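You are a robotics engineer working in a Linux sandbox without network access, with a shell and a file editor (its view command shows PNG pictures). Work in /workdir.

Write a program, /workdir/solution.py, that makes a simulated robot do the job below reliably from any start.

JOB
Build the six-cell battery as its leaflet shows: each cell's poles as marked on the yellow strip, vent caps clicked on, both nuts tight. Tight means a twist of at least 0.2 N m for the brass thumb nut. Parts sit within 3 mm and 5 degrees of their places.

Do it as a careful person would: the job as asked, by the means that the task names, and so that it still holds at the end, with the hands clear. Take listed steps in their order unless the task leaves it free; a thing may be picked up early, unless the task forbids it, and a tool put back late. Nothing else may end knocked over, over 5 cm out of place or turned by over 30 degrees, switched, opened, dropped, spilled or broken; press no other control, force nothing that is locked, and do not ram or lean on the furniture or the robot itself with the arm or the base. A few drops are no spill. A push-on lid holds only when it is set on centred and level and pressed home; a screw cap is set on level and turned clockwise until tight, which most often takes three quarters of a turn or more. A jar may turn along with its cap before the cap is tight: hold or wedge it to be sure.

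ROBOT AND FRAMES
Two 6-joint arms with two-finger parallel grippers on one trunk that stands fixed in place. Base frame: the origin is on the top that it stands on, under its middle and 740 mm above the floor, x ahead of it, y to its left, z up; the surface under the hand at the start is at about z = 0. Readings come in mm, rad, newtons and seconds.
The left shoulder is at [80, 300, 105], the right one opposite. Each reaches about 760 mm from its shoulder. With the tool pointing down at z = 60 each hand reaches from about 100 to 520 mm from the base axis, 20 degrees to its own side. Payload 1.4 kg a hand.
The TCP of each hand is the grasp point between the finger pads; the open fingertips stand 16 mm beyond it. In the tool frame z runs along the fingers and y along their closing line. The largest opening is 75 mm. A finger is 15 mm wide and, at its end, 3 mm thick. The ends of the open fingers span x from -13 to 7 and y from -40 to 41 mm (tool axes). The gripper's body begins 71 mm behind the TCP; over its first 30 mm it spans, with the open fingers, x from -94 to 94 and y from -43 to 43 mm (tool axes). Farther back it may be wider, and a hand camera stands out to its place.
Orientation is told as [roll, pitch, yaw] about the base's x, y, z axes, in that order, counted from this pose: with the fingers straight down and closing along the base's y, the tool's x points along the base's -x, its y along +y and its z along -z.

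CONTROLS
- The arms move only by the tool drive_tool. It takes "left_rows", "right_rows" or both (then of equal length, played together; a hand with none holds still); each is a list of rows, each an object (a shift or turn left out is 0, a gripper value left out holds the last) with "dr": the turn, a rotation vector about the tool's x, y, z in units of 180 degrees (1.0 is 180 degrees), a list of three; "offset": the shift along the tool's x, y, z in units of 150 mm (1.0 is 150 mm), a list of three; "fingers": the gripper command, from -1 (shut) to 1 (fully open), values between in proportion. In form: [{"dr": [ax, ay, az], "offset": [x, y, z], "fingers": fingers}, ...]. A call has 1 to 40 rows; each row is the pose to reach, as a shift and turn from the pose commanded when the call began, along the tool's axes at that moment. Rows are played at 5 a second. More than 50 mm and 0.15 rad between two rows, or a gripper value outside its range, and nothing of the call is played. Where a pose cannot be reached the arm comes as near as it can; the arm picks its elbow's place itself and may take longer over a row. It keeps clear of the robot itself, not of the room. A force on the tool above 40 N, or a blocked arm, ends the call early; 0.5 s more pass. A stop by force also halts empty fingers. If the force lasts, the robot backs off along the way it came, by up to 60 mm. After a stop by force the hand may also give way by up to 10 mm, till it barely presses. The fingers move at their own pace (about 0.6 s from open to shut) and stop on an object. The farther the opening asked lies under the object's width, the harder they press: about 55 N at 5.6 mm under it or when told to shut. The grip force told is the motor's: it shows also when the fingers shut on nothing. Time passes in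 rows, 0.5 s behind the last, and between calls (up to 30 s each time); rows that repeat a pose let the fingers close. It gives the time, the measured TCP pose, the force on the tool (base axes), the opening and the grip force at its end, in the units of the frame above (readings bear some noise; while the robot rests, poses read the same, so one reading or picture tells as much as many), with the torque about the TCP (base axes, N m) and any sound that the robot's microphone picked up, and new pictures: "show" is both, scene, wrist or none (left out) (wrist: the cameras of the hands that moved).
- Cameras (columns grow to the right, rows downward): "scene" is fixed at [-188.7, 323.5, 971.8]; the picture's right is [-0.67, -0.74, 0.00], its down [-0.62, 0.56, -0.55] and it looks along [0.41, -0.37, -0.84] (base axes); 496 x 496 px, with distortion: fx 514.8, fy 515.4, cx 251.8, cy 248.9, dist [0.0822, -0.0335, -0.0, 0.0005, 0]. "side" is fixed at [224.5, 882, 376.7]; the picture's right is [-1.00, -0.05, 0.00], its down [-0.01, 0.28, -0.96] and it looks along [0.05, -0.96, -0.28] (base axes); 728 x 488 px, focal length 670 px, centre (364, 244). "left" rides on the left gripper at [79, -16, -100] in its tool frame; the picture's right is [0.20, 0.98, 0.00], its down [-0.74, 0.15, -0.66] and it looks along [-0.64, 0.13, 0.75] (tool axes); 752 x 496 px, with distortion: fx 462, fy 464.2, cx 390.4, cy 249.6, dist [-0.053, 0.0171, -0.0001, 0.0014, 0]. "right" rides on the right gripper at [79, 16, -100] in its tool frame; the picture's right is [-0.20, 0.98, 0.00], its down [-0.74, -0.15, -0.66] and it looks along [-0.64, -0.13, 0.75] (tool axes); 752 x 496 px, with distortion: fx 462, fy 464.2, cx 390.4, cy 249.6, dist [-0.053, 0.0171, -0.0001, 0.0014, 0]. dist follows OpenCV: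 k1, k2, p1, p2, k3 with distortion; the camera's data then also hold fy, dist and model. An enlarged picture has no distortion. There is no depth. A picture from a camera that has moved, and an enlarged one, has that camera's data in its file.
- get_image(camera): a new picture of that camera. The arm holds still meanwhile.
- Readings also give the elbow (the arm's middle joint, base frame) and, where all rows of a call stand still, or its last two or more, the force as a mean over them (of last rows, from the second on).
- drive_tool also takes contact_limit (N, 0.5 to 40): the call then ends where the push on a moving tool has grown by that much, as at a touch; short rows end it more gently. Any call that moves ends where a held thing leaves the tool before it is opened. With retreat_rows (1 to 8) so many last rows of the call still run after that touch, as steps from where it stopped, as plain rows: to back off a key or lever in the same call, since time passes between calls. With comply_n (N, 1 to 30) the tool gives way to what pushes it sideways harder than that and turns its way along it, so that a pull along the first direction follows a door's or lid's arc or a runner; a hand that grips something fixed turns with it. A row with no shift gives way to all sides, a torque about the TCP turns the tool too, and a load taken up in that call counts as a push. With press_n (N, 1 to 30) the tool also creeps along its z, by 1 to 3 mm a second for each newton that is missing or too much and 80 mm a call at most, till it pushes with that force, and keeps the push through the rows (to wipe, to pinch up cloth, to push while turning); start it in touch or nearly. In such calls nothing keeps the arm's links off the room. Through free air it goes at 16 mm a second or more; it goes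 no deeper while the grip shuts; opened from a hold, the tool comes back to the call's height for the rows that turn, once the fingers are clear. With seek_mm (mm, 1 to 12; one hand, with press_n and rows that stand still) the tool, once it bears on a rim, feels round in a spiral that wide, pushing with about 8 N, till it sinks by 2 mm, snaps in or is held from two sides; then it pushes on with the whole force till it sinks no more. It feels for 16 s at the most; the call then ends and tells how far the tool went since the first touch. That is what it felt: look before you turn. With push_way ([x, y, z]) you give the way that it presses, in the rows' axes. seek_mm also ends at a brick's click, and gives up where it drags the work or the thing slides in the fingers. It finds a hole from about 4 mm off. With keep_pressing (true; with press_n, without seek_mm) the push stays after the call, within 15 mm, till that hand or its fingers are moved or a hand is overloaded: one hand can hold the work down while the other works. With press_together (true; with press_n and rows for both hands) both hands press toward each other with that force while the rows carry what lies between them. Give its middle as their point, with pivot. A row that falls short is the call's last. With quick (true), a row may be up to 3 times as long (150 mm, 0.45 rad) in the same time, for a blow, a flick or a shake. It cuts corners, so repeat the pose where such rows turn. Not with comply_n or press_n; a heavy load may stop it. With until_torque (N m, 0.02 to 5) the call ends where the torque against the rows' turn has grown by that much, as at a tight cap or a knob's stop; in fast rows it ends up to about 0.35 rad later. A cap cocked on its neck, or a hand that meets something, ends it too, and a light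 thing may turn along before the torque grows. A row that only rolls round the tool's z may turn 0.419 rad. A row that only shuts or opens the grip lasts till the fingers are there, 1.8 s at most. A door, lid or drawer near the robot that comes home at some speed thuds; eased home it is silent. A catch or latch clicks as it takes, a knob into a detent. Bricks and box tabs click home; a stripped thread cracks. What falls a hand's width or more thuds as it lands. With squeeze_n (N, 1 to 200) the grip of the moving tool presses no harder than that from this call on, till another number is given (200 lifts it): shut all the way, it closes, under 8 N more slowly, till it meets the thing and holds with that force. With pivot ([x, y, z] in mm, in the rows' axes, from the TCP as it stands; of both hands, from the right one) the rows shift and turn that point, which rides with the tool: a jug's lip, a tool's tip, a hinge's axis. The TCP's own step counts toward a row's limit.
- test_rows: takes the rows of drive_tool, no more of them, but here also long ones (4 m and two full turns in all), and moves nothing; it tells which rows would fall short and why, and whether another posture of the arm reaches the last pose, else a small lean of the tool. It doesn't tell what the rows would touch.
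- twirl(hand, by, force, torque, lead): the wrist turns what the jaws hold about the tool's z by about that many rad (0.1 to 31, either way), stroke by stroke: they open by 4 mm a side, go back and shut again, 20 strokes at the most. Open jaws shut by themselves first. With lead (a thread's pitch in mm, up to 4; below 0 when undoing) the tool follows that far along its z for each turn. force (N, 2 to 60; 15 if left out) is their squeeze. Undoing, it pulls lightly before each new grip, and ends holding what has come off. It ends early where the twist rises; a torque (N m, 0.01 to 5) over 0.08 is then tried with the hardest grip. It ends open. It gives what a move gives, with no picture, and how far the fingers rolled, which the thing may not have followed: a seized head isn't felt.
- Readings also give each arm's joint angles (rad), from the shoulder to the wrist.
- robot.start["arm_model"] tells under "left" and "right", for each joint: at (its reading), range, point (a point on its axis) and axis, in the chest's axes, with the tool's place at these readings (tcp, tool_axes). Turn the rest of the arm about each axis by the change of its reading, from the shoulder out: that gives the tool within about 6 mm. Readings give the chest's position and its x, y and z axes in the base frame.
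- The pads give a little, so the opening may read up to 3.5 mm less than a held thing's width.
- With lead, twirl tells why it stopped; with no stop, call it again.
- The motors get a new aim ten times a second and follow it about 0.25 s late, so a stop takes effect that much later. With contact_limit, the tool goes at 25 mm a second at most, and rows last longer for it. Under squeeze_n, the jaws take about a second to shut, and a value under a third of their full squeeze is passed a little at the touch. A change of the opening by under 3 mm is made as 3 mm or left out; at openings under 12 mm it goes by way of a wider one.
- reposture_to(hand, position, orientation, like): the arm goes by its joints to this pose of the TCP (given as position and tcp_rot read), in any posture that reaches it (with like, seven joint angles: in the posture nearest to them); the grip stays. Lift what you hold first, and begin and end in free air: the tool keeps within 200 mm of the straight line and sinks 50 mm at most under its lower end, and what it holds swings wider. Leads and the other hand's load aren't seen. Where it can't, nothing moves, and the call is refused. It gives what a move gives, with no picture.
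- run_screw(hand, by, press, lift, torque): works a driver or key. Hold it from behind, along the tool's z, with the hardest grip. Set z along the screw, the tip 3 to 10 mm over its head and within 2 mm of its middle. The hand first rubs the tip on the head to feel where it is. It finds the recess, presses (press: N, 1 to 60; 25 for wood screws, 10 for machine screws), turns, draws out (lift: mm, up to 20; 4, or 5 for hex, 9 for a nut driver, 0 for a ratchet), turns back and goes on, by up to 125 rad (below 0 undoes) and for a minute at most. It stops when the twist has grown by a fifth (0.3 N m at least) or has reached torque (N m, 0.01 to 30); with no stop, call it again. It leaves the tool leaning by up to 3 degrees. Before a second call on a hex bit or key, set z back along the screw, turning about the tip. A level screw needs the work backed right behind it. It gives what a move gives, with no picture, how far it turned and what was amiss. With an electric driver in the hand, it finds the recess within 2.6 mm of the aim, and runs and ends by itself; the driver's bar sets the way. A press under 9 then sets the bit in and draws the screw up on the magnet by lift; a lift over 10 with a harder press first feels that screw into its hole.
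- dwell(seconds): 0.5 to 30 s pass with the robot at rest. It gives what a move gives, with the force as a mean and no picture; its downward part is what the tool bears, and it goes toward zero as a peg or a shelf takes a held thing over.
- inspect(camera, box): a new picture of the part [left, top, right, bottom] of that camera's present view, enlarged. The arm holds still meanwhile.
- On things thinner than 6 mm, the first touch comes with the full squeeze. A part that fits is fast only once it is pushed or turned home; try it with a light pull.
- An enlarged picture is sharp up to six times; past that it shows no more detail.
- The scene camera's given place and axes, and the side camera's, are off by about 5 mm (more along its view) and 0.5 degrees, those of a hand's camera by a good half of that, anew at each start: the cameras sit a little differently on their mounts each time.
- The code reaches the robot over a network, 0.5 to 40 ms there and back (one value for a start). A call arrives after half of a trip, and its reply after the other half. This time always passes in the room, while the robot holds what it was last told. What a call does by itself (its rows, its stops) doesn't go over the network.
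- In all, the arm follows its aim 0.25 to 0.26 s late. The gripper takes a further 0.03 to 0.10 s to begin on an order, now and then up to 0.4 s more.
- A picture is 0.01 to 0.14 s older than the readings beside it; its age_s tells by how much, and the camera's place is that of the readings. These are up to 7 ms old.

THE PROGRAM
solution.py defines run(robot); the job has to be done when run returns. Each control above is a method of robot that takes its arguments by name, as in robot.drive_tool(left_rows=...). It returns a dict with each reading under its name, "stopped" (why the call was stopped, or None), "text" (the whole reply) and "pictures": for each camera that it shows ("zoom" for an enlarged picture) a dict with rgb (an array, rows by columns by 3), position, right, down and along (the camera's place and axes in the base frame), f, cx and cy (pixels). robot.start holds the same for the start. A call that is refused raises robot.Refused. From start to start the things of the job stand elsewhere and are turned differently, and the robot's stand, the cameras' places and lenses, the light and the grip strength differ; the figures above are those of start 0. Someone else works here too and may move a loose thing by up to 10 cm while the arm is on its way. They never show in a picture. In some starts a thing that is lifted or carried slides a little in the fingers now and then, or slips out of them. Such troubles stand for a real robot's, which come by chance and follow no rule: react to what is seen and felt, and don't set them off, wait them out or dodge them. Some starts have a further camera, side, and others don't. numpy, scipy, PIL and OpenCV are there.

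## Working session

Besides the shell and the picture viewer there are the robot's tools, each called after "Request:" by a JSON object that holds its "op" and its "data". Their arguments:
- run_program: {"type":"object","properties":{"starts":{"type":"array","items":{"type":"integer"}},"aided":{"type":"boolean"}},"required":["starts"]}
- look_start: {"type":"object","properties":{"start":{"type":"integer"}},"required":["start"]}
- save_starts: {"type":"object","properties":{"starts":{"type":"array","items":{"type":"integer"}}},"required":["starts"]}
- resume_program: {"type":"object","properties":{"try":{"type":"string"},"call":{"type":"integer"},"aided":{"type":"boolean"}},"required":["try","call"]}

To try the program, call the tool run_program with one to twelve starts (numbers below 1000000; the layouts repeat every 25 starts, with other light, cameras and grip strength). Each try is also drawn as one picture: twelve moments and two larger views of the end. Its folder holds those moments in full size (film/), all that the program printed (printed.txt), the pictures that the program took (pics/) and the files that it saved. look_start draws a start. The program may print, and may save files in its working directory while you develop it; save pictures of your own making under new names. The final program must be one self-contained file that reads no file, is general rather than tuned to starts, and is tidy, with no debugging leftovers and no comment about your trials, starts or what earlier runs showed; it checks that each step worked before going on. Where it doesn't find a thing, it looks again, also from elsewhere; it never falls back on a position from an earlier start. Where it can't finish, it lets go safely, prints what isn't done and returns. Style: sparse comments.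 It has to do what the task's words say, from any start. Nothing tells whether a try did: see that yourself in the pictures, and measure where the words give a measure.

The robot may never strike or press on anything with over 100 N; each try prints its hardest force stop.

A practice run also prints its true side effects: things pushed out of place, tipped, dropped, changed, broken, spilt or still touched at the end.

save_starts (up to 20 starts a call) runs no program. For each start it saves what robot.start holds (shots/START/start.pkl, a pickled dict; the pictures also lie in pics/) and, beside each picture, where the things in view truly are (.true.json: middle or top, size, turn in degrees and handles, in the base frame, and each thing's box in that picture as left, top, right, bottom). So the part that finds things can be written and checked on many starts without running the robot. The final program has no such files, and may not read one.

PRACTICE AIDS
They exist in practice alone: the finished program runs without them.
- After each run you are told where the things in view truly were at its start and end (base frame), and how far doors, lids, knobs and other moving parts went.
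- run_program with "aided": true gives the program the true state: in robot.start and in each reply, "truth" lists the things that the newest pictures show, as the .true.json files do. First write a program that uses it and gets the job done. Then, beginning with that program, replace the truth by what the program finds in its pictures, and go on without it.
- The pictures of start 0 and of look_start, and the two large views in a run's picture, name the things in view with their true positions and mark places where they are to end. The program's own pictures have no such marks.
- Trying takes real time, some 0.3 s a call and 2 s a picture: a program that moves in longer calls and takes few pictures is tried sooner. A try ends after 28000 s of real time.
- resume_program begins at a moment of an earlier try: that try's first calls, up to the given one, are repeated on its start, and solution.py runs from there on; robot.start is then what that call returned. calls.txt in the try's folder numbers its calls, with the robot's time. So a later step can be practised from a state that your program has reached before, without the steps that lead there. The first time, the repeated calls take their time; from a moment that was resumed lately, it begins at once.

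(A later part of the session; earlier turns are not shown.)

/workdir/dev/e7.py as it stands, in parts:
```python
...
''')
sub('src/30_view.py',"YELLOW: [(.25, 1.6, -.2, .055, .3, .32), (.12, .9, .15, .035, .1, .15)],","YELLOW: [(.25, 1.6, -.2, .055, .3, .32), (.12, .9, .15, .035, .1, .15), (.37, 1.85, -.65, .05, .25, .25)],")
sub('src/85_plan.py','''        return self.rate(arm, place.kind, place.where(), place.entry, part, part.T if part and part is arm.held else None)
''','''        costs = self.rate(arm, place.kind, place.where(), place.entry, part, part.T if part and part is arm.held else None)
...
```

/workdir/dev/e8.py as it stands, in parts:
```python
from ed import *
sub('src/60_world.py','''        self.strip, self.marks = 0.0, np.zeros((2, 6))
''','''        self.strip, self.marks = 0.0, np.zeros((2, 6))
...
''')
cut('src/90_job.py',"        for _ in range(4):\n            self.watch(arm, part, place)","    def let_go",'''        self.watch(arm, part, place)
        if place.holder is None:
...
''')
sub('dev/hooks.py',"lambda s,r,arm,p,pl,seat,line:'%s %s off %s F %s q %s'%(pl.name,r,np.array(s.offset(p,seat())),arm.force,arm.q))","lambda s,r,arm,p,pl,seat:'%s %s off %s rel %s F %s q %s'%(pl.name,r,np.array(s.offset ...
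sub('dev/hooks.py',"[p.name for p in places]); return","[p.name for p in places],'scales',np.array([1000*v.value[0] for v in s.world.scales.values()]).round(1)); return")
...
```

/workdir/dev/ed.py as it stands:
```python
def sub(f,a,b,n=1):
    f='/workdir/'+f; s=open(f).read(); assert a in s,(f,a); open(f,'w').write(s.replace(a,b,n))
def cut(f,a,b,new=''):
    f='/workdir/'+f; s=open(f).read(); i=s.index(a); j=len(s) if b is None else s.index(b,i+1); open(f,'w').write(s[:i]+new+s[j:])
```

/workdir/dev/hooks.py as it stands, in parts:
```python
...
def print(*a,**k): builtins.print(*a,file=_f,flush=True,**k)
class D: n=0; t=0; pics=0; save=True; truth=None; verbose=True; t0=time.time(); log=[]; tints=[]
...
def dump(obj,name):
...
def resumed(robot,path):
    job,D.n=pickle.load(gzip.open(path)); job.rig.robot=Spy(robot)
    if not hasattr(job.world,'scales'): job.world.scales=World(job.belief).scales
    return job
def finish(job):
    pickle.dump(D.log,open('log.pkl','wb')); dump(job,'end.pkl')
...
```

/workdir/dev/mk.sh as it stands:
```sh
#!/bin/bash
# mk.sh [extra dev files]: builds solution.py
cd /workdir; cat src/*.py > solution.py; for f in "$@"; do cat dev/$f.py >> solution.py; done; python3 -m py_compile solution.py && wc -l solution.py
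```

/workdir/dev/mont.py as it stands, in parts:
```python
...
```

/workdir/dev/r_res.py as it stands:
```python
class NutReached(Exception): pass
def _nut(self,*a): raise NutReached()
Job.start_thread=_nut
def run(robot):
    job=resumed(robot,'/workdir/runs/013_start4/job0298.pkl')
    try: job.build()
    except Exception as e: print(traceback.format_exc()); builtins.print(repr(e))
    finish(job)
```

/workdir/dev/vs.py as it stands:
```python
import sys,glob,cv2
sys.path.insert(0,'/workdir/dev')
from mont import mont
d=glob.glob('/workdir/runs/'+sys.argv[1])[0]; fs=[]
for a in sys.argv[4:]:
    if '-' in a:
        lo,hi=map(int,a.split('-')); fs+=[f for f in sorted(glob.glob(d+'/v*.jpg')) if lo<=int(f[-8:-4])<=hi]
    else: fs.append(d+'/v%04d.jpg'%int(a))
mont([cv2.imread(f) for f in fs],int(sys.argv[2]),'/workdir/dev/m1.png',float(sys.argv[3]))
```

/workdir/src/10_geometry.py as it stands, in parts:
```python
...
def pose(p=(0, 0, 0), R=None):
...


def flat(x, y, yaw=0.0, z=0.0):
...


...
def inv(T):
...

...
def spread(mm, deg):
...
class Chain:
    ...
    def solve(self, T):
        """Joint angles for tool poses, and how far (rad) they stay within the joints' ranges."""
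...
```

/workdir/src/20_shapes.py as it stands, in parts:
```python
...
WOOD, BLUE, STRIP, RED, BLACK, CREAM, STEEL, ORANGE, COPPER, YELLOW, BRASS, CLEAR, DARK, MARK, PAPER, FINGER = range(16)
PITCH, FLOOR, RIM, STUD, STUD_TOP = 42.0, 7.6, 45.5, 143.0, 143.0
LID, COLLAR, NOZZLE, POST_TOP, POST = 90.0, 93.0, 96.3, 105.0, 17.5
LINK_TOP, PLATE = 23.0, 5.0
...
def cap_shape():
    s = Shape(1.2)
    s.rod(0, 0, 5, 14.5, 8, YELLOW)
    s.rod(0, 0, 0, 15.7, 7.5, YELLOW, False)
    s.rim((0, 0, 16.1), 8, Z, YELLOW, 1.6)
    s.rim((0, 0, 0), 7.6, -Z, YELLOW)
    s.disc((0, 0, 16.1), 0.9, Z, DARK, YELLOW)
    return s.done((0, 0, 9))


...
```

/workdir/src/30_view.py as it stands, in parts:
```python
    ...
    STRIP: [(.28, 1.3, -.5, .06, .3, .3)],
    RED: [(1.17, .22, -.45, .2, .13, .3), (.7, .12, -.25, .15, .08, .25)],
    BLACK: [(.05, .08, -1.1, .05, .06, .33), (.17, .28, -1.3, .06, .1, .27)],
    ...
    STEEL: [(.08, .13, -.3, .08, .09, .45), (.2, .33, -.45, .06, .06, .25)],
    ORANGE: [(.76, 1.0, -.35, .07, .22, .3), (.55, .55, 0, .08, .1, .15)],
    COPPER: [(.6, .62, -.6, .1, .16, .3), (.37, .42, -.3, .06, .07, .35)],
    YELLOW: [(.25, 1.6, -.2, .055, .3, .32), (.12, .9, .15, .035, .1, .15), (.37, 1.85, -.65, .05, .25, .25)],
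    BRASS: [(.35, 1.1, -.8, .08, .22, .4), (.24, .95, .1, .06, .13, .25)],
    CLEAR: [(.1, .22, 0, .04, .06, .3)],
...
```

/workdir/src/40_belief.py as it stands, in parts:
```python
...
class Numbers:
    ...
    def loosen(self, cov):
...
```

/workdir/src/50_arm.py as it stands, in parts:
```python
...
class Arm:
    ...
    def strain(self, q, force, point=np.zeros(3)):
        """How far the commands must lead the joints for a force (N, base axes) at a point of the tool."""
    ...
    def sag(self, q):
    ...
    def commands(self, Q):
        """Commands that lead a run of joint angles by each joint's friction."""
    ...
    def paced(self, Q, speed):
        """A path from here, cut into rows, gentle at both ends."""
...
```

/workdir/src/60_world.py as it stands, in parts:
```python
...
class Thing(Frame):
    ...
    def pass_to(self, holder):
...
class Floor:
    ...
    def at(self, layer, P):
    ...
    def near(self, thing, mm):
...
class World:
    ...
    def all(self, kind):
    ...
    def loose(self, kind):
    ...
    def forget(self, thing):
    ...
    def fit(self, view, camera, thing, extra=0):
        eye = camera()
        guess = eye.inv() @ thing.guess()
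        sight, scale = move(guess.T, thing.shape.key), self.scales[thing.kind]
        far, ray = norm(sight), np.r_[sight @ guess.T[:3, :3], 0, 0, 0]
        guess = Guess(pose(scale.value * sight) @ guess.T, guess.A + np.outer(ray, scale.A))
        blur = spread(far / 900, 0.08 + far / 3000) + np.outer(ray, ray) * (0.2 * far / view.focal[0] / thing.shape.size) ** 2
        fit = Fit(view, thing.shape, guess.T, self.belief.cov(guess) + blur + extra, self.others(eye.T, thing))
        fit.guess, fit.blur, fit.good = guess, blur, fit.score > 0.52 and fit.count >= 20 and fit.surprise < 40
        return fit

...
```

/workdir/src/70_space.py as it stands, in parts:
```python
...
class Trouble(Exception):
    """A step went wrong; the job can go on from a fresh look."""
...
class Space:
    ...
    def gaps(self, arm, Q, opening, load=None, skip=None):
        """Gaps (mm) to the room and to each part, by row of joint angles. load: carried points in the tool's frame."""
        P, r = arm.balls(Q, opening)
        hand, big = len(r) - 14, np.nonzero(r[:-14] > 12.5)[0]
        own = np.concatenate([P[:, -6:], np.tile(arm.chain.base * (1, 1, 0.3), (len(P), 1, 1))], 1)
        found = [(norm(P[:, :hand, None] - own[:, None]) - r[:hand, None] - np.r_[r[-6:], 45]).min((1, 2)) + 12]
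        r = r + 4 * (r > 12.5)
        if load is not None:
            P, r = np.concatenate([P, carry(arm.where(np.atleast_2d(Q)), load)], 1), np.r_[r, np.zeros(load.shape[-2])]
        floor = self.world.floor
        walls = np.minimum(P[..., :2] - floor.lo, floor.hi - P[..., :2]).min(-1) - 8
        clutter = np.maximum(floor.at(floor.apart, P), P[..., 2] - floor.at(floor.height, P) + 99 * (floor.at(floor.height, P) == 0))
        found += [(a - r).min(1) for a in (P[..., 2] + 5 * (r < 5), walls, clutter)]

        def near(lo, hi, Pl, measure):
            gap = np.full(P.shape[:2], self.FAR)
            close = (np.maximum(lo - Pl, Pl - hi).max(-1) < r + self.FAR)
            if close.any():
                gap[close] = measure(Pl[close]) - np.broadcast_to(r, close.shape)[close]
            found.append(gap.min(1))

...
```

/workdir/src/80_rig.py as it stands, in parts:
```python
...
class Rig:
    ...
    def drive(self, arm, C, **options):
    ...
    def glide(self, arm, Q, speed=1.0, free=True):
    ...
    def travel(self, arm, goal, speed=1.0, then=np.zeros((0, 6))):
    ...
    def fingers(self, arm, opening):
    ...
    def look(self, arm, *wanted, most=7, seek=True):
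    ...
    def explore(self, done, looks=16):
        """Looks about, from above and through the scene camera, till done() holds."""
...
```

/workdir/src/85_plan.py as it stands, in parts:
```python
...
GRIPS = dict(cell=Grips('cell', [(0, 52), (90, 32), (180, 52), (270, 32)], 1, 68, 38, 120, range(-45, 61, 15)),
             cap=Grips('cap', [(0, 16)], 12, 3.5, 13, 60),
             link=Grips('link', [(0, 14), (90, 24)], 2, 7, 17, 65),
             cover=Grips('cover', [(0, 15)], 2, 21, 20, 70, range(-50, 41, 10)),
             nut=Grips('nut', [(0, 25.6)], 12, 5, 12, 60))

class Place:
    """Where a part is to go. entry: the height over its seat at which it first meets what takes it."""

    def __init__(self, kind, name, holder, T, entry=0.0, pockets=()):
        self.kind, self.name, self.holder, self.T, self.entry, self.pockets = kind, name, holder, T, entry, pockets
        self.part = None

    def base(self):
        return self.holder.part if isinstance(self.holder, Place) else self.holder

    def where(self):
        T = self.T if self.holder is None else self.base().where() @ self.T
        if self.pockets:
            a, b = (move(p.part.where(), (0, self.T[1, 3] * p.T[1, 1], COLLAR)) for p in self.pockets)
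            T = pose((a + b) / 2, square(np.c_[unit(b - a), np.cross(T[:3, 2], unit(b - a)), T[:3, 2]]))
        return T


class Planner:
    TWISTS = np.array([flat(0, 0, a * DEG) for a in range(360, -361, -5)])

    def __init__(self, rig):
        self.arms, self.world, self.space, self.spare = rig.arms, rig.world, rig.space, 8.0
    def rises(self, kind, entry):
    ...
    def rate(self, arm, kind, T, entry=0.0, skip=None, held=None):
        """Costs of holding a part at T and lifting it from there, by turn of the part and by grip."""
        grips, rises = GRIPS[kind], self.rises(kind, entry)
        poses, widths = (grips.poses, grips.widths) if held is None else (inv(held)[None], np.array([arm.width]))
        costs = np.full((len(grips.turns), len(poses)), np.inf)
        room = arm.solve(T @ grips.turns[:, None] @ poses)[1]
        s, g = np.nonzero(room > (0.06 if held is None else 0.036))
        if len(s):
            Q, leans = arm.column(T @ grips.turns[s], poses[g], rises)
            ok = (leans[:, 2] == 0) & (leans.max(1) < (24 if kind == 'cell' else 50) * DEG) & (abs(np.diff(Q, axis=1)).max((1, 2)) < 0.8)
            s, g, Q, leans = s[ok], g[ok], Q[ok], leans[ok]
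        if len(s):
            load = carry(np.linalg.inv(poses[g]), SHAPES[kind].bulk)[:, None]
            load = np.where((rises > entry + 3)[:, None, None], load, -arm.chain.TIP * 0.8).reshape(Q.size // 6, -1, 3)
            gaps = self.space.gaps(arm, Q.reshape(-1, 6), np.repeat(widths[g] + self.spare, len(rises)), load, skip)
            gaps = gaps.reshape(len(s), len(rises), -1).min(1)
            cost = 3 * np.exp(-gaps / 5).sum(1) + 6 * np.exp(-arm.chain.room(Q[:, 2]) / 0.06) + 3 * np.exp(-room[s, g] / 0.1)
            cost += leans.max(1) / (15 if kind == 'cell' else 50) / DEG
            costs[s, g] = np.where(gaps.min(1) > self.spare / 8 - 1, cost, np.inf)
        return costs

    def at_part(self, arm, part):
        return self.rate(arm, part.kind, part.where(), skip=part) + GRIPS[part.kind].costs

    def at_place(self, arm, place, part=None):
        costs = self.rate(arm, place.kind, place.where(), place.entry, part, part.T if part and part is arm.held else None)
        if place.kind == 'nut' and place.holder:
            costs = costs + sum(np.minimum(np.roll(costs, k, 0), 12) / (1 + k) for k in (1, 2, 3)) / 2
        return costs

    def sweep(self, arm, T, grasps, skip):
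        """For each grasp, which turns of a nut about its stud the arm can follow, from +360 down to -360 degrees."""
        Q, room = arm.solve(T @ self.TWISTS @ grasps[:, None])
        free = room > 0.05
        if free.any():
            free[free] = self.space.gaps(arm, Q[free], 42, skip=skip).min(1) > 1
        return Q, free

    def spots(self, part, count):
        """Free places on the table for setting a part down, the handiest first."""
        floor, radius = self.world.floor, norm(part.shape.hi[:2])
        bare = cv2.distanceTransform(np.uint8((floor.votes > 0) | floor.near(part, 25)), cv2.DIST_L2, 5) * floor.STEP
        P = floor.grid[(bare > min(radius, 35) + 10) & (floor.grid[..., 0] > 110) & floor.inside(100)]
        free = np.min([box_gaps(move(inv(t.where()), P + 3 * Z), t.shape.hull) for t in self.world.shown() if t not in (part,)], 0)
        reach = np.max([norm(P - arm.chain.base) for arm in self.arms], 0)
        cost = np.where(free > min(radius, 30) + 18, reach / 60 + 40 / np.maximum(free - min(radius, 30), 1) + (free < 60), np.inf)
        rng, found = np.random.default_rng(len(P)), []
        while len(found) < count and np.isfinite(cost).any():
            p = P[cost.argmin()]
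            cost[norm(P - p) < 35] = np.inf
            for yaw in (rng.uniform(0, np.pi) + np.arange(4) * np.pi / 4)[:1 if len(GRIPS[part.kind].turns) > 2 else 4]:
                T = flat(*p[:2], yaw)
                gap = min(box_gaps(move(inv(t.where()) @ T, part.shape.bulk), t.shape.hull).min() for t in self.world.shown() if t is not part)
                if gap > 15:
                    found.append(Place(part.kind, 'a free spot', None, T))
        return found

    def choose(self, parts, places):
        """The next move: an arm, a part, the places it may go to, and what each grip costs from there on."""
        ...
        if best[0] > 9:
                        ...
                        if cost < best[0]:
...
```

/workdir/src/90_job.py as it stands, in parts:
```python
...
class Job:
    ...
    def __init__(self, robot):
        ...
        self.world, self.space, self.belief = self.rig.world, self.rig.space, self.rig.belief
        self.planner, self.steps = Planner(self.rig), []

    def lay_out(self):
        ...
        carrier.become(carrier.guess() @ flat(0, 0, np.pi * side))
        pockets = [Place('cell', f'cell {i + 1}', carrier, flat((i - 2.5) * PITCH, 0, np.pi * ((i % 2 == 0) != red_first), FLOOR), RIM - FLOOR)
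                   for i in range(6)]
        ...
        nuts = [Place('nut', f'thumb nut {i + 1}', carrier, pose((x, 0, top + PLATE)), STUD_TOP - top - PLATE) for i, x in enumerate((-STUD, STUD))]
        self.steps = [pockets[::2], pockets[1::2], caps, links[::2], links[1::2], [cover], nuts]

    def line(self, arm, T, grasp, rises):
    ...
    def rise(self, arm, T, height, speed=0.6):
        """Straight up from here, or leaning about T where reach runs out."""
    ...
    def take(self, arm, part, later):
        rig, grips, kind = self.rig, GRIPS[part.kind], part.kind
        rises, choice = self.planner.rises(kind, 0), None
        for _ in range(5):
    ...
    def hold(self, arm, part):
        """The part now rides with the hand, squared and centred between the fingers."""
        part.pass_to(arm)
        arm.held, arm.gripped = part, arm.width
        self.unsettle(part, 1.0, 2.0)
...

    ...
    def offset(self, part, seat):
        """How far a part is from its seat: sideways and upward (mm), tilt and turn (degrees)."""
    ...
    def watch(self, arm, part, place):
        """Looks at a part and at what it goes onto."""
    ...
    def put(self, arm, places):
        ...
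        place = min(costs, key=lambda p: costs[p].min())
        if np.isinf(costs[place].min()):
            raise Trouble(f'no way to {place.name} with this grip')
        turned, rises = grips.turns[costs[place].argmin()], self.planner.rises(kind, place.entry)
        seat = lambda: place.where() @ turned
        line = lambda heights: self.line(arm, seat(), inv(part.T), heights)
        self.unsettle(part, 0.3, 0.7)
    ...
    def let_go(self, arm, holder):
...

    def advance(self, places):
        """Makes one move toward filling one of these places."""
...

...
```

View /workdir/dev/m1.png

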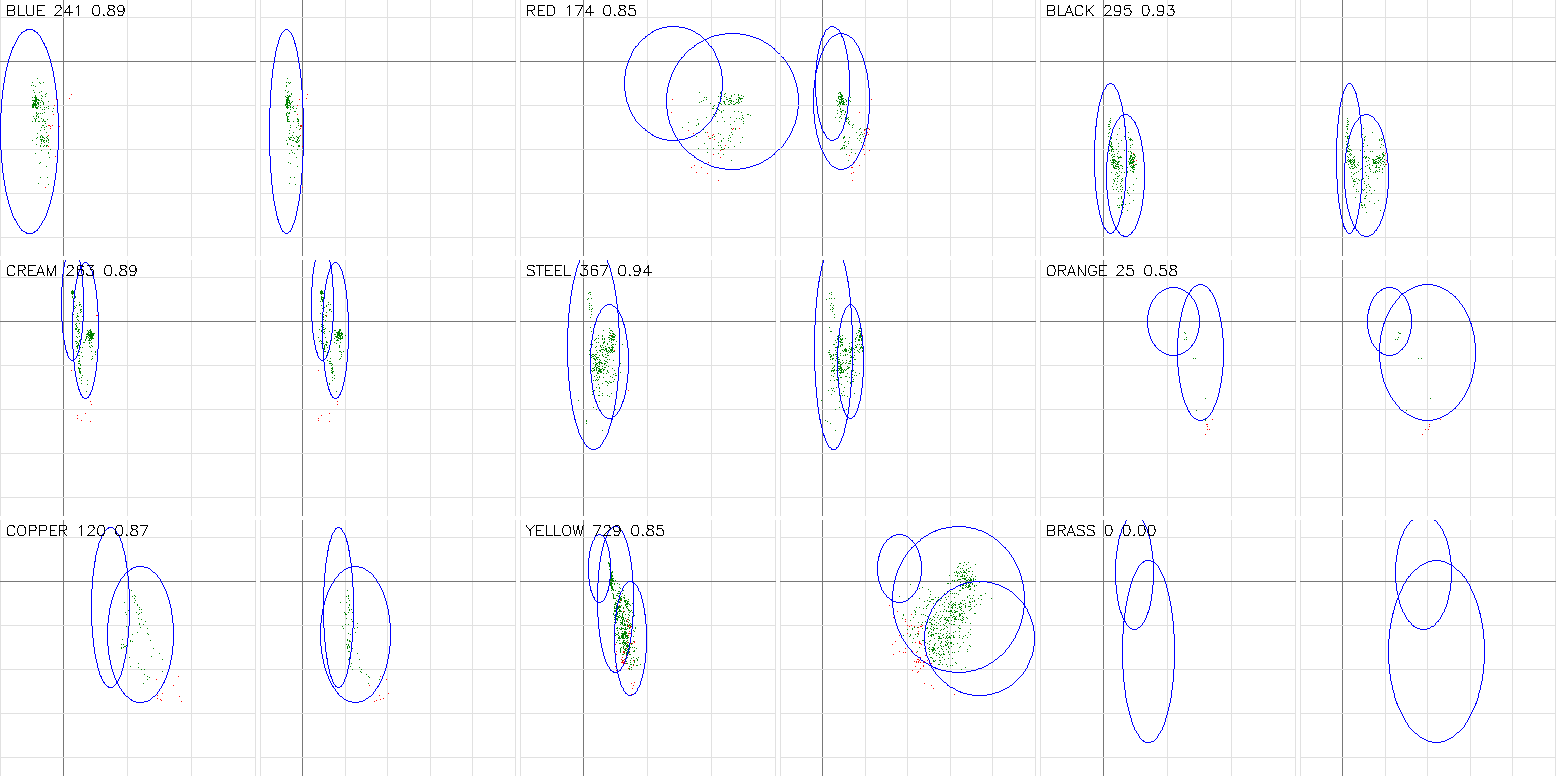

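```bash
cd /workdir && cat > dev/e9.py <<'E'
from ed import *
f='src/30_view.py'
sub(f,"(.37, 1.85, -.65, .05, .25, .25)]","(.35, 1.6, -.7, .05, .28, .25)]")
sub(f,"(.7, .12, -.25, .15, .08, .25)]","(.7, .12, -.25, .15, .08, .25), (.98, .38, -1.05, .13, .09, .2)]")
sub(f,"(.55, .55, 0, .08, .1, .15)]","(.58, .52, -.2, .07, .1, .25), (.87, .92, -1.1, .09, .14, .2)]")
sub(f,"(.37, .42, -.3, .06, .07, .35)]","(.37, .42, -.3, .06, .07, .35), (.75, .78, -1.2, .07, .1, .2)]")
sub(f,"(.24, .95, .1, .06, .13, .25)]","(.24, .95, .1, .06, .13, .25), (.5, 1.3, -.8, .05, .16, .25)]")
sub('src/60_world.py',"        fit.guess, fit.blur, fit.good = guess, blur, fit.score > 0.52 and fit.count >= 20 and fit.surprise < 40\n",
"        fit.guess, fit.blur = guess, blur\n        fit.good = fit.count >= 20 and fit.surprise < 40 and fit.score > min(0.42 + 0.006 * fit.surprise, 0.52)\n")
f='src/20_shapes.py'
sub(f,"5, 14.5, 8, YELLOW","5, 14.5, 7.9, YELLOW"); sub(f,"(0, 0, 16.1), 8, Z","(0, 0, 16.1), 7.9, Z"); sub(f,"(0, 0, 0), 7.6, -Z","(0, 0, 0), 7.5, -Z")
E
python3 dev/e9.py; sed -i 's#013_start4/job0298#015_start4/job0400#' dev/r_res.py; dev/mk.sh hooks r_res; sed -n 398,402p runs/015_start4/calls.txt; wc -l runs/015_start4/calls.txt
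```

```text
2019 solution.py
398 579.1 s drive_tool
399 579.1 s get_image
400 581.1 s drive_tool
401 586.8 s drive_tool
402 586.8 s get_image
404 runs/015_start4/calls.txt
```

Request:
{"op": "resume_program", "data": {"try": "015_start4", "call": 400, "aided": true}}

```text
start 4: the program ran to its end; ended at 707 s after 82 calls; force stops 0; side effects: nb link0 is still touched; picture: runs/016_start4/film.png
truly, at the start (base frame, mm): blue cell carrier middle [354.0, -104.0, 72.0], turned -88.0 degrees; wet cell middle [324.0, 335.0, 53.0], turned 72.0 degrees; wet cell middle [407.0, 152.0, 53.0], turned 16.0 degrees; wet cell middle [498.0, 184.0, 53.0], turned -38.0 degrees; wet cell middle [198.0, -3.0, 53.0], turned 17.0 degrees; wet cell middle [561.0, 268.0, 53.0], turned -20.0 degrees; wet cell middle [459.0, 268.0, 53.0], turned -78.0 degrees; cell link middle [448.0, -281.0, 12.0], turned -41.0 degrees; cell link middle [188.0, -490.0, 12.0], turned -7.0 degrees; cell link middle [576.0, -453.0, 12.0], turned -4.0 degrees; cell link middle [121.0, -41.0, 12.0], turned -160.0 degrees; cell link middle [140.0, -184.0, 12.0], turned -57.0 degrees; clear cover middle [467.0, -62.0, 20.0], turned -88.0 degrees; vent cap middle [528.0, -411.0, 8.0], turned 92.0 degrees; vent cap middle [231.0, -305.0, 8.0], turned 39.0 degrees; vent cap middle [484.0, -389.0, 8.0], turned -143.0 degrees
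truly, at the end (base frame, mm): blue cell carrier middle [354.0, -104.0, 72.0], turned -88.0 degrees; wet cell middle [352.0, -41.0, 61.0], turned 92.0 degrees; wet cell middle [350.0, 1.0, 61.0], turned -88.0 degrees; wet cell middle [357.0, -209.0, 61.0], turned 92.0 degrees; wet cell middle [355.0, -167.0, 61.0], turned -88.0 degrees; wet cell middle [354.0, -125.0, 61.0], turned 92.0 degrees; wet cell middle [353.0, -83.0, 61.0], turned -88.0 degrees; cell link middle [447.0, -280.0, 70.0], turned -42.0 degrees; cell link middle [188.0, -490.0, 12.0], turned -7.0 degrees; cell link middle [373.0, -188.0, 113.0], turned 92.0 degrees; cell link middle [371.0, -104.0, 113.0], turned -89.0 degrees; cell link middle [368.0, -20.0, 113.0], turned -87.0 degrees; clear cover middle [467.0, -62.0, 20.0], turned -88.0 degrees; vent cap middle [355.0, -167.0, 106.0], turned 151.0 degrees; vent cap middle [354.0, -125.0, 106.0], turned 103.0 degrees; vent cap middle [353.0, -83.0, 106.0], turned -80.0 degrees
Trouble('no way to link 2-3 with this grip')
```

```bash
cd /workdir && cat runs/016_start4/log.txt | grep -v "^  File\|^    " | cut -c1-200; python3 dev/vs.py 016_start4 4 0.5 404-445
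```

```text
ADVANCE 400 t=0 cpu=1 ['link 1-2', 'link 3-4', 'link 5-6'] scales [-0.4  1.5 12.   0.8  0.5  0.   0. ]
  choose 400-400 0.7s cost 3.2 right link at [ 138. -189.] -> ['link 1-2', 'link 3-4', 'link 5-6']
   look 402 W car=53 lin=81 cel!64 lin=84 nut=85 nut=79
   look 404 W lin=78 lin=72 nut=65 nut=75
   settle 404 0 [ 0.5  1.8  1.1  0.9 -0.6  0.1] -> [ 0.5  1.8  1.1  0.9 -0.6  0.1] True
   settle 405 0 [ 0.8  0.3  0.3  0.4 -0.4 -0.1] -> [ 0.8  0.3  0.3  0.4 -0.4 -0.1] True
  hold 406-406 0.0s w 13.0 q [ 0.72 -0.55  2.61  0.99  0.47  1.5 ]
   look 408 W lin=65 lin=82 nut=87 nut!22 nut!19
  take 400-408 1.3s w 13.0 in hand [ 7.28 -0.16 22.58] [-0.46  0.01 -0.89]
   look 410 W car=61 cov=81 cel=75 cel=84 lin=64 cel!85 cap=66
   look 412 W car!0 cov=85 cel=82 cel=60 lin=56 cap!39
   settle 412 3 [ 0.5 -0.8  2.4  1.3 -1.  -0.1] -> [-0.   0.   1.3  1.3 -0.9 -0. ] True
   look 416 W car!0 cov=85 cel=82 cel=63 lin=59 cap=43
   settle 416 0 [-0.  -0.2  1.8  1.5 -0.7 -0.1] -> [-0.  -0.2  1.8  1.5 -0.7 -0.1] True
   look 421 W car!0 cel=81 cov=85 cel=61 cel=91 lin=58
  insert 412-421 0.7s link 1-2 True off [1.07 0.05 0.23 1.  ] rel [-1.07 -0.04  0.05] F [3.6 2.5 4. ] q [0.67 0.39 1.36 1.08 0.39 0.98]
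   look 424 W car!0 cel=68 cov=78 cel=77 lin=68 cap=57
  check 423-425 0.3s link 1-2 off [ 1.   -0.02  1.12  0.16] rel [ 0.36 -0.93 -0.02]
ADVANCE 425 t=616 cpu=5 ['link 3-4', 'link 5-6'] scales [-0.5  1.1 11.   1.5  0.6  9.5  0. ]
  choose 425-425 0.3s cost 3.8 right link at [ 576. -460.] -> ['link 3-4', 'link 5-6']
   look 427 W lin=73
   look 429 W lin=79
   settle 429 0 [-1.3  0.8 -3.5  0.3  0.6  0.3] -> [-1.3  0.8 -3.5  0.3  0.6  0.3] True
   settle 430 1 [ 0.3 -0.7 -2.2 -0.   0.1  0.1] -> [-0.1 -0.3 -1.2  0.2  0.2 -0.3] True
  hold 432-432 0.0s w 13.0 q [-0.3   0.78  1.16  0.69  0.09  0.31]
   look 434 W lin=65
  take 425-434 0.7s w 13.0 in hand [ 8.86 -0.12 24.25] [-0.51  0.01 -0.86]
   look 436 W car=64 cov=83 cel=69 cel=75 cel=85 cel=83 lin=63
   look 438 W car!98 cov=83 cel=80 cel=81 cel=65 lin=60
   settle 438 3 [-0.7 -1.5 -2.9 -0.6 -1.  -0.3] -> [-0.3  0.2  0.5 -0.1 -1.8  0.6] True
   look 442 W car!95 cov=85 cel=79 cel=84 cel=71 lin=62
   settle 442 0 [-0.5 -0.   0.2 -0.5 -1.7  0.5] -> [-0.5 -0.   0.2 -0.5 -1.7  0.5] True
   look 445 W car=76 cov=81 cel=76 cel=68 cel=67 lin=71
  insert 438-445 0.8s link 5-6 True off [0.52 0.16 0.82 0.19] rel [-0.5   0.14  0.16] F [ 4.  -0.3  2.8] q [0.23 0.15 1.66 1.22 0.48 1.44]
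   look 448 W car!95 cov=85 cel=83 cel=67 cel=75 lin=74
  check 447-449 0.4s link 5-6 off [1.24 0.21 0.99 0.45] rel [ 0.92 -0.83  0.21]
ADVANCE 449 t=650 cpu=9 ['link 3-4'] scales [-0.6  1.3 10.9  1.5  0.8  9.4  0. ]
  choose 449-449 0.3s cost 4.6 left link at [119. -46.] -> ['link 3-4']
   look 452 W lin=80
   look 454 W lin=83
   settle 454 1 [ 2.5  0.8  0.6  0.2 -0.   0.2] -> [ 0.4 -0.3  0.7 -0.3  0.7 -0.5] True
   settle 456 0 [ 0.3  1.6 -0.3  0.3  0.4  0.2] -> [ 0.3  1.6 -0.3  0.3  0.4  0.2] True
  hold 457-457 0.0s w 13.0 q [-1.29  0.31  1.85  0.91 -0.5  -1.52]
   look 459 W lin=64
  take 449-459 0.9s w 13.0 in hand [ 8.95  0.15 23.24] [-0.46 -0.01 -0.89]
   look 461 W car!0 cel=77 lin=60 cov=73 cel=82 cel=85 cel=93
   look 463 W car!0 cel=83 cov=81 cel=73 cel=69 lin=57
   settle 463 1 [ 0.7 -1.1 -5.2 -0.8 -0.2 -0.2] -> [-0.3 -0.1 -1.2 -0.7 -0.3 -0.3] True
   look 465 W car!0 cel=87 cov=85 cel=75 cel=78 lin=57
   settle 465 0 [-0.3 -0.  -1.5 -0.8 -0.3 -0.4] -> [-0.3 -0.  -1.5 -0.8 -0.3 -0.4] True
   look 468 W car!0 cov=82 cel=82 cel=81 cel=65 lin=71
  insert 463-468 0.7s link 3-4 True off [ 1.42 -0.04  0.2   0.14] rel [ 0.63 -1.27 -0.04] F [ 4.2 -3.8  4.7] q [-0.86  0.76  0.78  1.19 -0.32 -0.64]
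   look 471 W car!0 cel=79 cel=72 cel=79 cel!74 lin=92
  check 470-472 0.4s link 3-4 off [0.34 0.2  0.16 0.13] rel [0.02 0.34 0.2 ]
ADVANCE 472 t=691 cpu=12 ['link 2-3', 'link 4-5'] scales [-0.5  1.7 11.1  2.4  0.8  9.5  0. ]
  choose 472-472 0.2s cost 8.5 right link at [ 446. -286.] -> ['link 2-3', 'link 4-5']
   look 475 W cov=96 lin=65
   look 477 W cov=86 lin=72
   settle 477 0 [-0.3 -2.2  0.2 -0.2  0.4 -0.4] -> [-0.3 -2.2  0.2 -0.2  0.4 -0.4] True
   settle 478 1 [ 0.9 -1.8 -0.6 -0.   0.1 -0.4] -> [-1.4 -0.3  0.8  1.   0.5  0.2] True
  hold 480-480 0.0s w 13.0 q [-0.07  0.82  1.15  1.35  0.12 -0.56]
   look 482 W lin=83
  take 472-482 0.9s w 13.0 in hand [-1.69 -0.01 23.14] [ 0.24  0.   -0.97]
Traceback (most recent call last):
sol.Trouble: no way to link 2-3 with this grip
```

View /workdir/dev/m1.png

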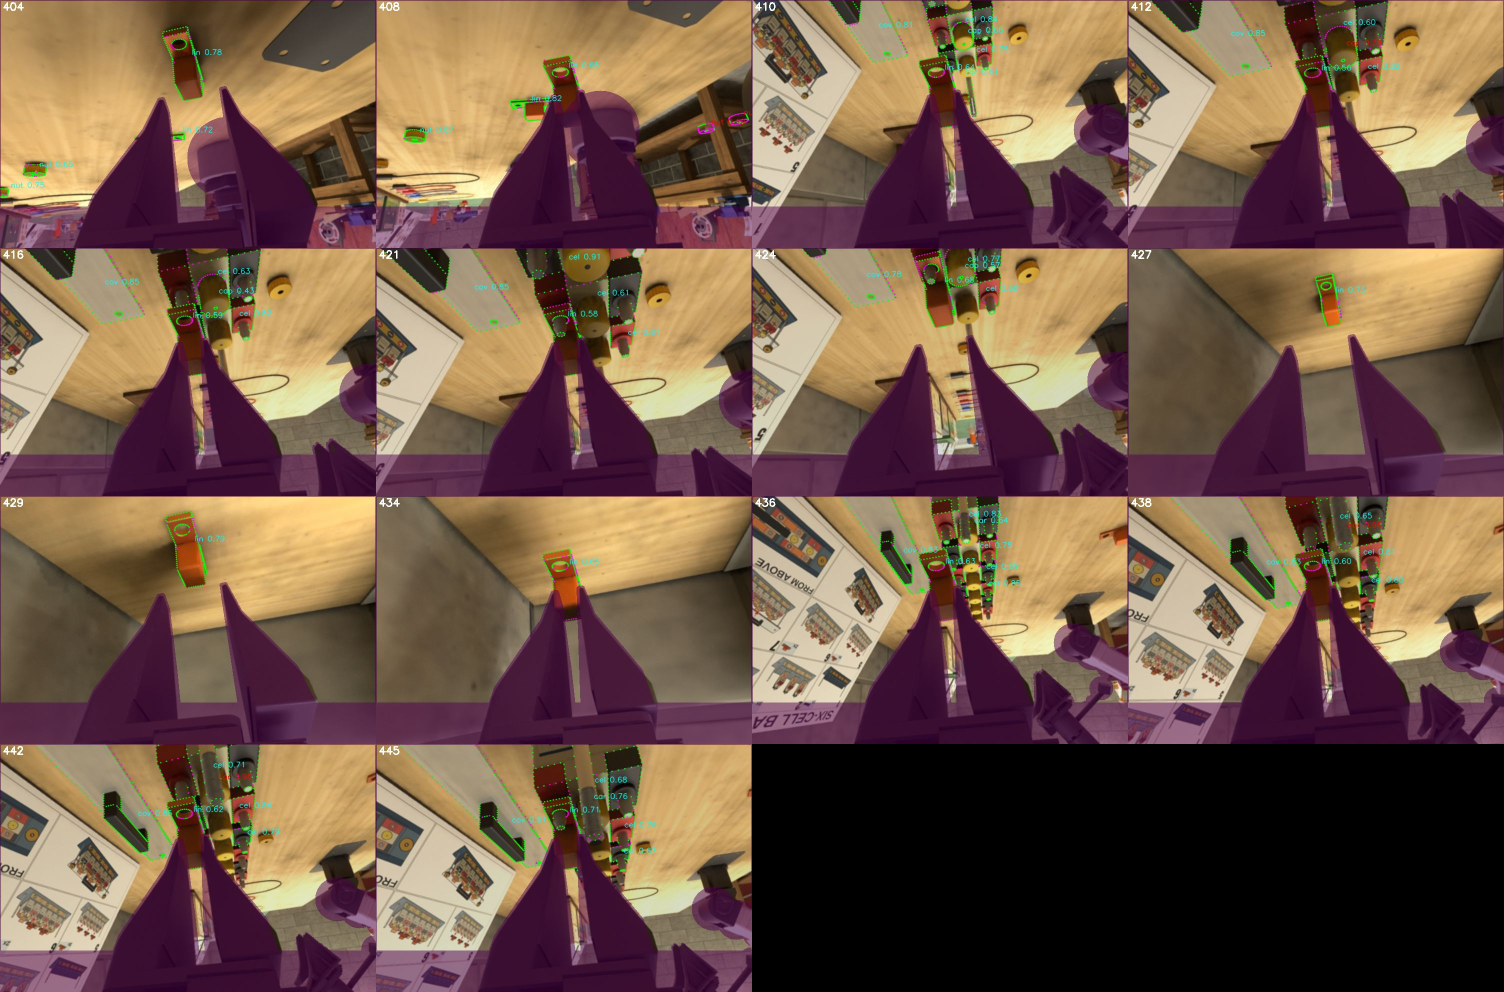

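```bash
cd /workdir && cat > dev/e10.py <<'E'
from ed import *
f='src/85_plan.py'
sub(f,"""            costs[s, g] = np.where(gaps.min(1) > self.spare / 8 - 1, cost, np.inf)""","""            costs[s, g] = np.where(gaps.min(1) > spare / 4 - 2, cost, np.inf)""")
sub(f,"np.repeat(widths[g] + self.spare, len(rises))","np.repeat(widths[g] + spare, len(rises))")
sub(f,"""        costs = np.full((len(grips.turns), len(poses)), np.inf)
""","""        costs, spare = np.full((len(grips.turns), len(poses)), np.inf), self.spare if held is None else 4
""")
sub(f,"self.rate(arm, part.kind, part.where(), skip=part)","self.rate(arm, part.kind, part.where(), ENTRY[part.kind] * (part.where()[2, 3] > 5), part)")
sub(f,'''class Place:
    """Where a part is to go. entry: the height over its seat at which it first meets what takes it."""

    def __init__(self, kind, name, holder, T, entry=0.0, pockets=()):
        self.kind, self.name, self.holder, self.T, self.entry, self.pockets = kind, name, holder, T, entry, pockets
        self.part = None
''','''COVER_SEAT = FLOOR + COLLAR + LINK_TOP
# The height over its seat at which a part first meets what takes it.
ENTRY = dict(cell=RIM - FLOOR, cap=NOZZLE - LID, link=POST_TOP - COLLAR, cover=STUD_TOP - COVER_SEAT, nut=STUD_TOP - COVER_SEAT - PLATE)


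class Place:
    def __init__(self, kind, name, holder, T, pockets=()):
        self.kind, self.name, self.holder, self.T, self.pockets = kind, name, holder, T, pockets
        self.entry, self.part = ENTRY[kind] * (holder is not None), None
''')
sub(f,"np.uint8((floor.votes > 0) | floor.near(part, 25))","np.uint8((floor.votes > 0) | (floor.near(part, 25) & (part.holder is None)))")
cut(f,"    def choose(self",None,'''    def ends(self, places):
        return {arm: np.min([self.rate(arm, *place.task()).min(0) for place in places], 0) for arm in self.arms}

    def relay(self, arm, part, first, ends, limit=np.inf):
        """The best spot for setting a part down and taking it anew: the whole cost, the spot, and each grip's cost there."""
        best = limit, None, None
        for spot in self.spots(part, 32):
            there = self.at_place(arm, spot, part).min(0)
            if (first + there).min() + 5 < best[0]:
                after = min([(self.rate(other, part.kind, spot.T, skip=part).min(0) + GRIPS[part.kind].costs + ends[other]).min()
                             for other in self.arms if np.isfinite(ends[other]).any()] + [60 if part is arm.held else np.inf])
                best = min(best, ((first + there).min() + after + 4 + 3 * part.moves, spot, there), key=lambda way: way[0])
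        return best

    def choose(self, parts, places):
        """The next move: its cost, an arm, a part, the places it may go to, and what each grip costs from there on."""
        idle, ends = {arm: 0.7 * (abs(arm.q - arm.rest).max() < 0.1) for arm in self.arms}, self.ends(places)
        picks = {(arm, part): self.at_part(arm, part).min(0) + idle[arm] + 2 * part.failures for arm in self.arms for part in parts}
        arm, part = min(picks, key=lambda key: (picks[key] + ends[key[0]]).min())
        best = (picks[arm, part] + ends[arm]).min(), arm, part, places, ends[arm]
        for arm, part in sorted(picks, key=lambda key: picks[key].min())[:2]:
            if best[0] > 9 and np.isfinite(picks[arm, part]).any():
                cost, spot, there = self.relay(arm, part, picks[arm, part], ends, best[0])
                best = (cost, arm, part, [spot], there) if spot else best
        return best
''')
cut(f,"        costs = self.rate(arm, place.kind, place.where(), place.entry, part,","    def sweep",'''        return self.rate(arm, *place.task(), part, part.T if part is arm.held else None)

''')
sub(f,"def at_place(self, arm, place, part=None)","def at_place(self, arm, place, part)")
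sub(f,'''spare / 4 - 2, cost, np.inf)
''','''spare / 4 - 2, cost, np.inf)
        if kind == 'nut' and entry:
            costs += sum(np.minimum(np.roll(costs, k, 0), 12) / (1 + k) for k in (1, 2, 3)) / 2
''')
sub(f,'''        return T


class Planner''','''        return T

    def task(self):
        return self.kind, self.where(), self.entry


class Planner''')
f='src/90_job.py'
cut(f,"        pockets = [Place(","        self.steps = [pockets",'''        pockets = [Place('cell', f'cell {i + 1}', carrier, flat((i - 2.5) * PITCH, 0, np.pi * ((i % 2 == 0) != red_first), FLOOR)) for i in range(6)]
        caps = [Place('cap', f'vent cap {i + 1}', pocket, pose(LID * Z)) for i, pocket in enumerate(pockets)]
        links = [Place('link', f'link {i + 1}-{i + 2}', carrier, flat((i - 2) * PITCH, POST * (-1) ** i, 0, FLOOR + COLLAR), pockets[i:i + 2])
                 for i in range(5)]
        cover = Place('cover', 'the cover', carrier, pose(COVER_SEAT * Z))
        nuts = [Place('nut', f'thumb nut {i + 1}', carrier, pose((x, 0, COVER_SEAT + PLATE))) for i, x in enumerate((-STUD, STUD))]
''')
sub(f,"rises, choice = self.planner.rises(kind, 0), None","rises, choice = self.planner.rises(kind, ENTRY[kind] * (part.where()[2, 3] > 5)), None")
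sub(f,'''        part.pass_to(arm)
''','''        floor = self.world.floor
        floor.votes[floor.near(part, 15) & (part.where()[2, 3] < 5)] = 2
        part.pass_to(arm)
''')
sub(f,'''        if np.isinf(costs[place].min()):
            raise Trouble(f'no way to {place.name} with this grip')
''','''        if np.isinf(costs[place].min()):
            if place.holder is None:
                raise Trouble(f'the {kind} cannot be set down with this grip')
            return self.set_down(arm, places)
''')
cut(f,"    def advance(self",None,'''    def set_down(self, arm, places):
        spot = self.planner.relay(arm, arm.held, 0, self.planner.ends(places))[1]
        if spot is None:
            raise Trouble(f'no spot to set the {arm.held.kind} down on')
        self.put(arm, [spot])

    def advance(self, places):
        """Makes one move toward filling one of these places."""
        kind = places[0].kind
        for arm in self.rig.arms:
            if arm.held:
                return self.put(arm, places) if arm.held.failures % 3 < 2 else self.set_down(arm, places)
        if not self.rig.explore(lambda: self.world.loose(kind) and self.world.all('carrier')):
            raise Trouble(f'no {kind} is to be found')
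        cost, arm, self.part, targets, later = self.planner.choose(self.world.loose(kind), places)
        if np.isinf(cost):
            raise Trouble(f'no {kind} can be brought to its place')
        self.take(arm, self.part, later)
        self.put(arm, targets)

    def recover(self):
        """Gets a working hand clear, and finds out how things stand."""
        rig = self.rig
        if self.part:
            self.part.failures += 1
        for arm in rig.arms:
            if arm.held and arm.width < arm.gripped - 4:
                self.world.forget(arm.held)
                arm.held = None
            if not arm.held and arm.opening < arm.width + 1:
                rig.fingers(arm, min(arm.width + 12, 75))
            if abs(arm.q - arm.rest).max() > 0.1:
                T = arm.held.where() if arm.held else arm.where()
                self.rise(arm, T, np.clip(170 - T[2, 3], 10, 70), 0.4)
                rig.look(arm, arm.held)

    def build(self):
        for places in self.steps:
            while not all(place.part for place in places):
                try:
                    self.advance([place for place in places if not place.part])
                except Trouble as trouble:
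                    self.troubles += 1
                    if self.troubles > 4:
                        raise
                    print('Trying again:', trouble)
                    self.recover()
''')
sub(f,"self.planner, self.steps = Planner(self.rig), []","self.planner, self.steps, self.part, self.troubles = Planner(self.rig), [], None, 0")
sub('dev/hooks.py',"    return job\ndef finish","    job.part=None; job.troubles=0\n    return job\ndef finish")
E
python3 dev/e10.py; cat > dev/r_res.py <<'E'
def tr(name):
    return [(t['centre'],t['yaw']) for t in D.truth or [] if name in t['name']]
def axial(arm,p): return arm.torque[2]+np.cross((arm.where()[:3,3]-p)/1000,arm.force)[2]
def stroke(self,arm,Q,push,speed,**o):
    Q=arm.paced(Q,speed); Q=np.vstack([Q,Q[-1]])
    self.rig.drive(arm,arm.commands(Q)+[arm.strain(q,-push*Z,(0,0,10)) for q in Q],**o)
def runs_of(free):
    e=np.diff(np.r_[0,free,0]); return list(zip(np.nonzero(e>0)[0],np.nonzero(e<0)[0]))
class Done(Exception): pass
def _nut(self,arm,part,place,seat):
    rig=self.rig; p=seat()[:3,3]
    print('NUT on stud',np.array(self.offset(part,seat())),arm.force,arm.torque); dump(self,'job%04d.pkl'%D.n)
    self.watch(arm,part,place); print(tr('nut'),np.array(self.offset(part,seat())))
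    c=pose(part.where()[:3,3]); Q,free=self.planner.sweep(arm,c,(inv(c)@arm.where())[None],part); n=np.argmin(free[0,72:]); print('first stroke',n*5)
    stroke(self,arm,Q[0,72:72+n],3,.5)
    self.watch(arm,part,place); print(tr('nut'),np.array(self.offset(part,seat())),arm.force,axial(arm,p),arm.width)
    self.let_go(arm,place.base()); part.loosen(spread(1,1)); self.watch(arm,part,place); print(tr('nut'),np.array(self.offset(part,seat())))
    G=GRIPS['nut']; at=lambda:pose(self.offset(part,seat())[1]*Z)@place.where()
    Q,free=self.planner.sweep(arm,at(),G.poses,part)
    _,g,a,b=max((b-a-3*G.costs[g],g,a,b) for g in range(len(Q)) for a,b in runs_of(free[g])); print('stroke',g,a,b,(b-a)*5)
    path=lambda:arm.solve(at()@Planner.TWISTS[a:b]@G.poses[g])[0]
    arm.opening=42; rig.travel(arm,self.line(arm,at()@Planner.TWISTS[a],G.poses[g],[16])[0],.6); self.watch(arm,part,place); rig.glide(arm,path()[:1],.3)
    for k in range(14):
        arm.opening=0; rig.drive(arm,[arm.aimed]*5,squeeze_n=12); w=arm.width; t0=axial(arm,p)
        stroke(self,arm,path(),1,.9); print('STROKE',k,D.n,'w',w,arm.width,D.last[arm.name+'_grip_force'],'torque %.2f %.2f'%(t0,axial(arm,p)),arm.force,'lag',(1000*(arm.aimed-arm.q)).round())
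        arm.opening=42; rig.drive(arm,[arm.q+arm.sag(arm.q)]*3); rig.glide(arm,path()[::-1],1)
        part.loosen(spread((.05,.05,1),.05)); self.watch(arm,part,place); print(tr('nut'),tr('carrier'),np.array(self.offset(part,seat())))
        dump(self,'job%04d.pkl'%D.n)
    raise Done()
Job.start_thread=_nut
def run(robot):
    job=resumed(robot,'/workdir/runs/016_start4/job0472.pkl')
    try: job.build()
    except Exception as e: print(traceback.format_exc()); builtins.print(repr(e))
    finish(job)
E
dev/mk.sh hooks r_res
```

```text
2092 solution.py
```

Request:
{"op": "resume_program", "data": {"try": "016_start4", "call": 472, "aided": true}}

```text
start 4: the program ran to its end; ended at 876 s after 126 calls; force stops 0; side effects: nb cover is still touched; picture: runs/017_start4/film.png
truly, at the start (base frame, mm): blue cell carrier middle [354.0, -104.0, 72.0], turned -88.0 degrees; wet cell middle [324.0, 335.0, 53.0], turned 72.0 degrees; wet cell middle [407.0, 152.0, 53.0], turned 16.0 degrees; wet cell middle [498.0, 184.0, 53.0], turned -38.0 degrees; wet cell middle [198.0, -3.0, 53.0], turned 17.0 degrees; wet cell middle [561.0, 268.0, 53.0], turned -20.0 degrees; wet cell middle [459.0, 268.0, 53.0], turned -78.0 degrees; cell link middle [448.0, -281.0, 12.0], turned -41.0 degrees; cell link middle [188.0, -490.0, 12.0], turned -7.0 degrees; cell link middle [576.0, -453.0, 12.0], turned -4.0 degrees; cell link middle [121.0, -41.0, 12.0], turned -160.0 degrees; cell link middle [140.0, -184.0, 12.0], turned -57.0 degrees; clear cover middle [467.0, -62.0, 20.0], turned -88.0 degrees; vent cap middle [528.0, -411.0, 8.0], turned 92.0 degrees; vent cap middle [231.0, -305.0, 8.0], turned 39.0 degrees; vent cap middle [484.0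, -389.0, 8.0], turned -143.0 degrees
truly, at the end (base frame, mm): blue cell carrier middle [354.0, -104.0, 72.0], turned -88.0 degrees; wet cell middle [352.0, -41.0, 61.0], turned 92.0 degrees; wet cell middle [350.0, 1.0, 61.0], turned -88.0 degrees; wet cell middle [357.0, -209.0, 61.0], turned 92.0 degrees; wet cell middle [355.0, -167.0, 61.0], turned -88.0 degrees; wet cell middle [354.0, -125.0, 61.0], turned 92.0 degrees; wet cell middle [353.0, -83.0, 61.0], turned -88.0 degrees; cell link middle [337.0, -146.0, 113.0], turned -88.0 degrees; cell link middle [334.0, -63.0, 113.0], turned -89.0 degrees; cell link middle [373.0, -188.0, 113.0], turned 92.0 degrees; cell link middle [371.0, -104.0, 113.0], turned -89.0 degrees; cell link middle [368.0, -20.0, 113.0], turned -87.0 degrees; clear cover middle [354.0, -102.0, 169.0], turned -88.0 degrees; vent cap middle [354.0, -125.0, 106.0], turned 103.0 degrees; vent cap middle [353.0, -83.0, 106.0], turned -80.0 degrees; vent cap middle [357.0, -209.0, 106.0], turned 31.0 degrees
Trouble('the place of the cover is not where it was')
```

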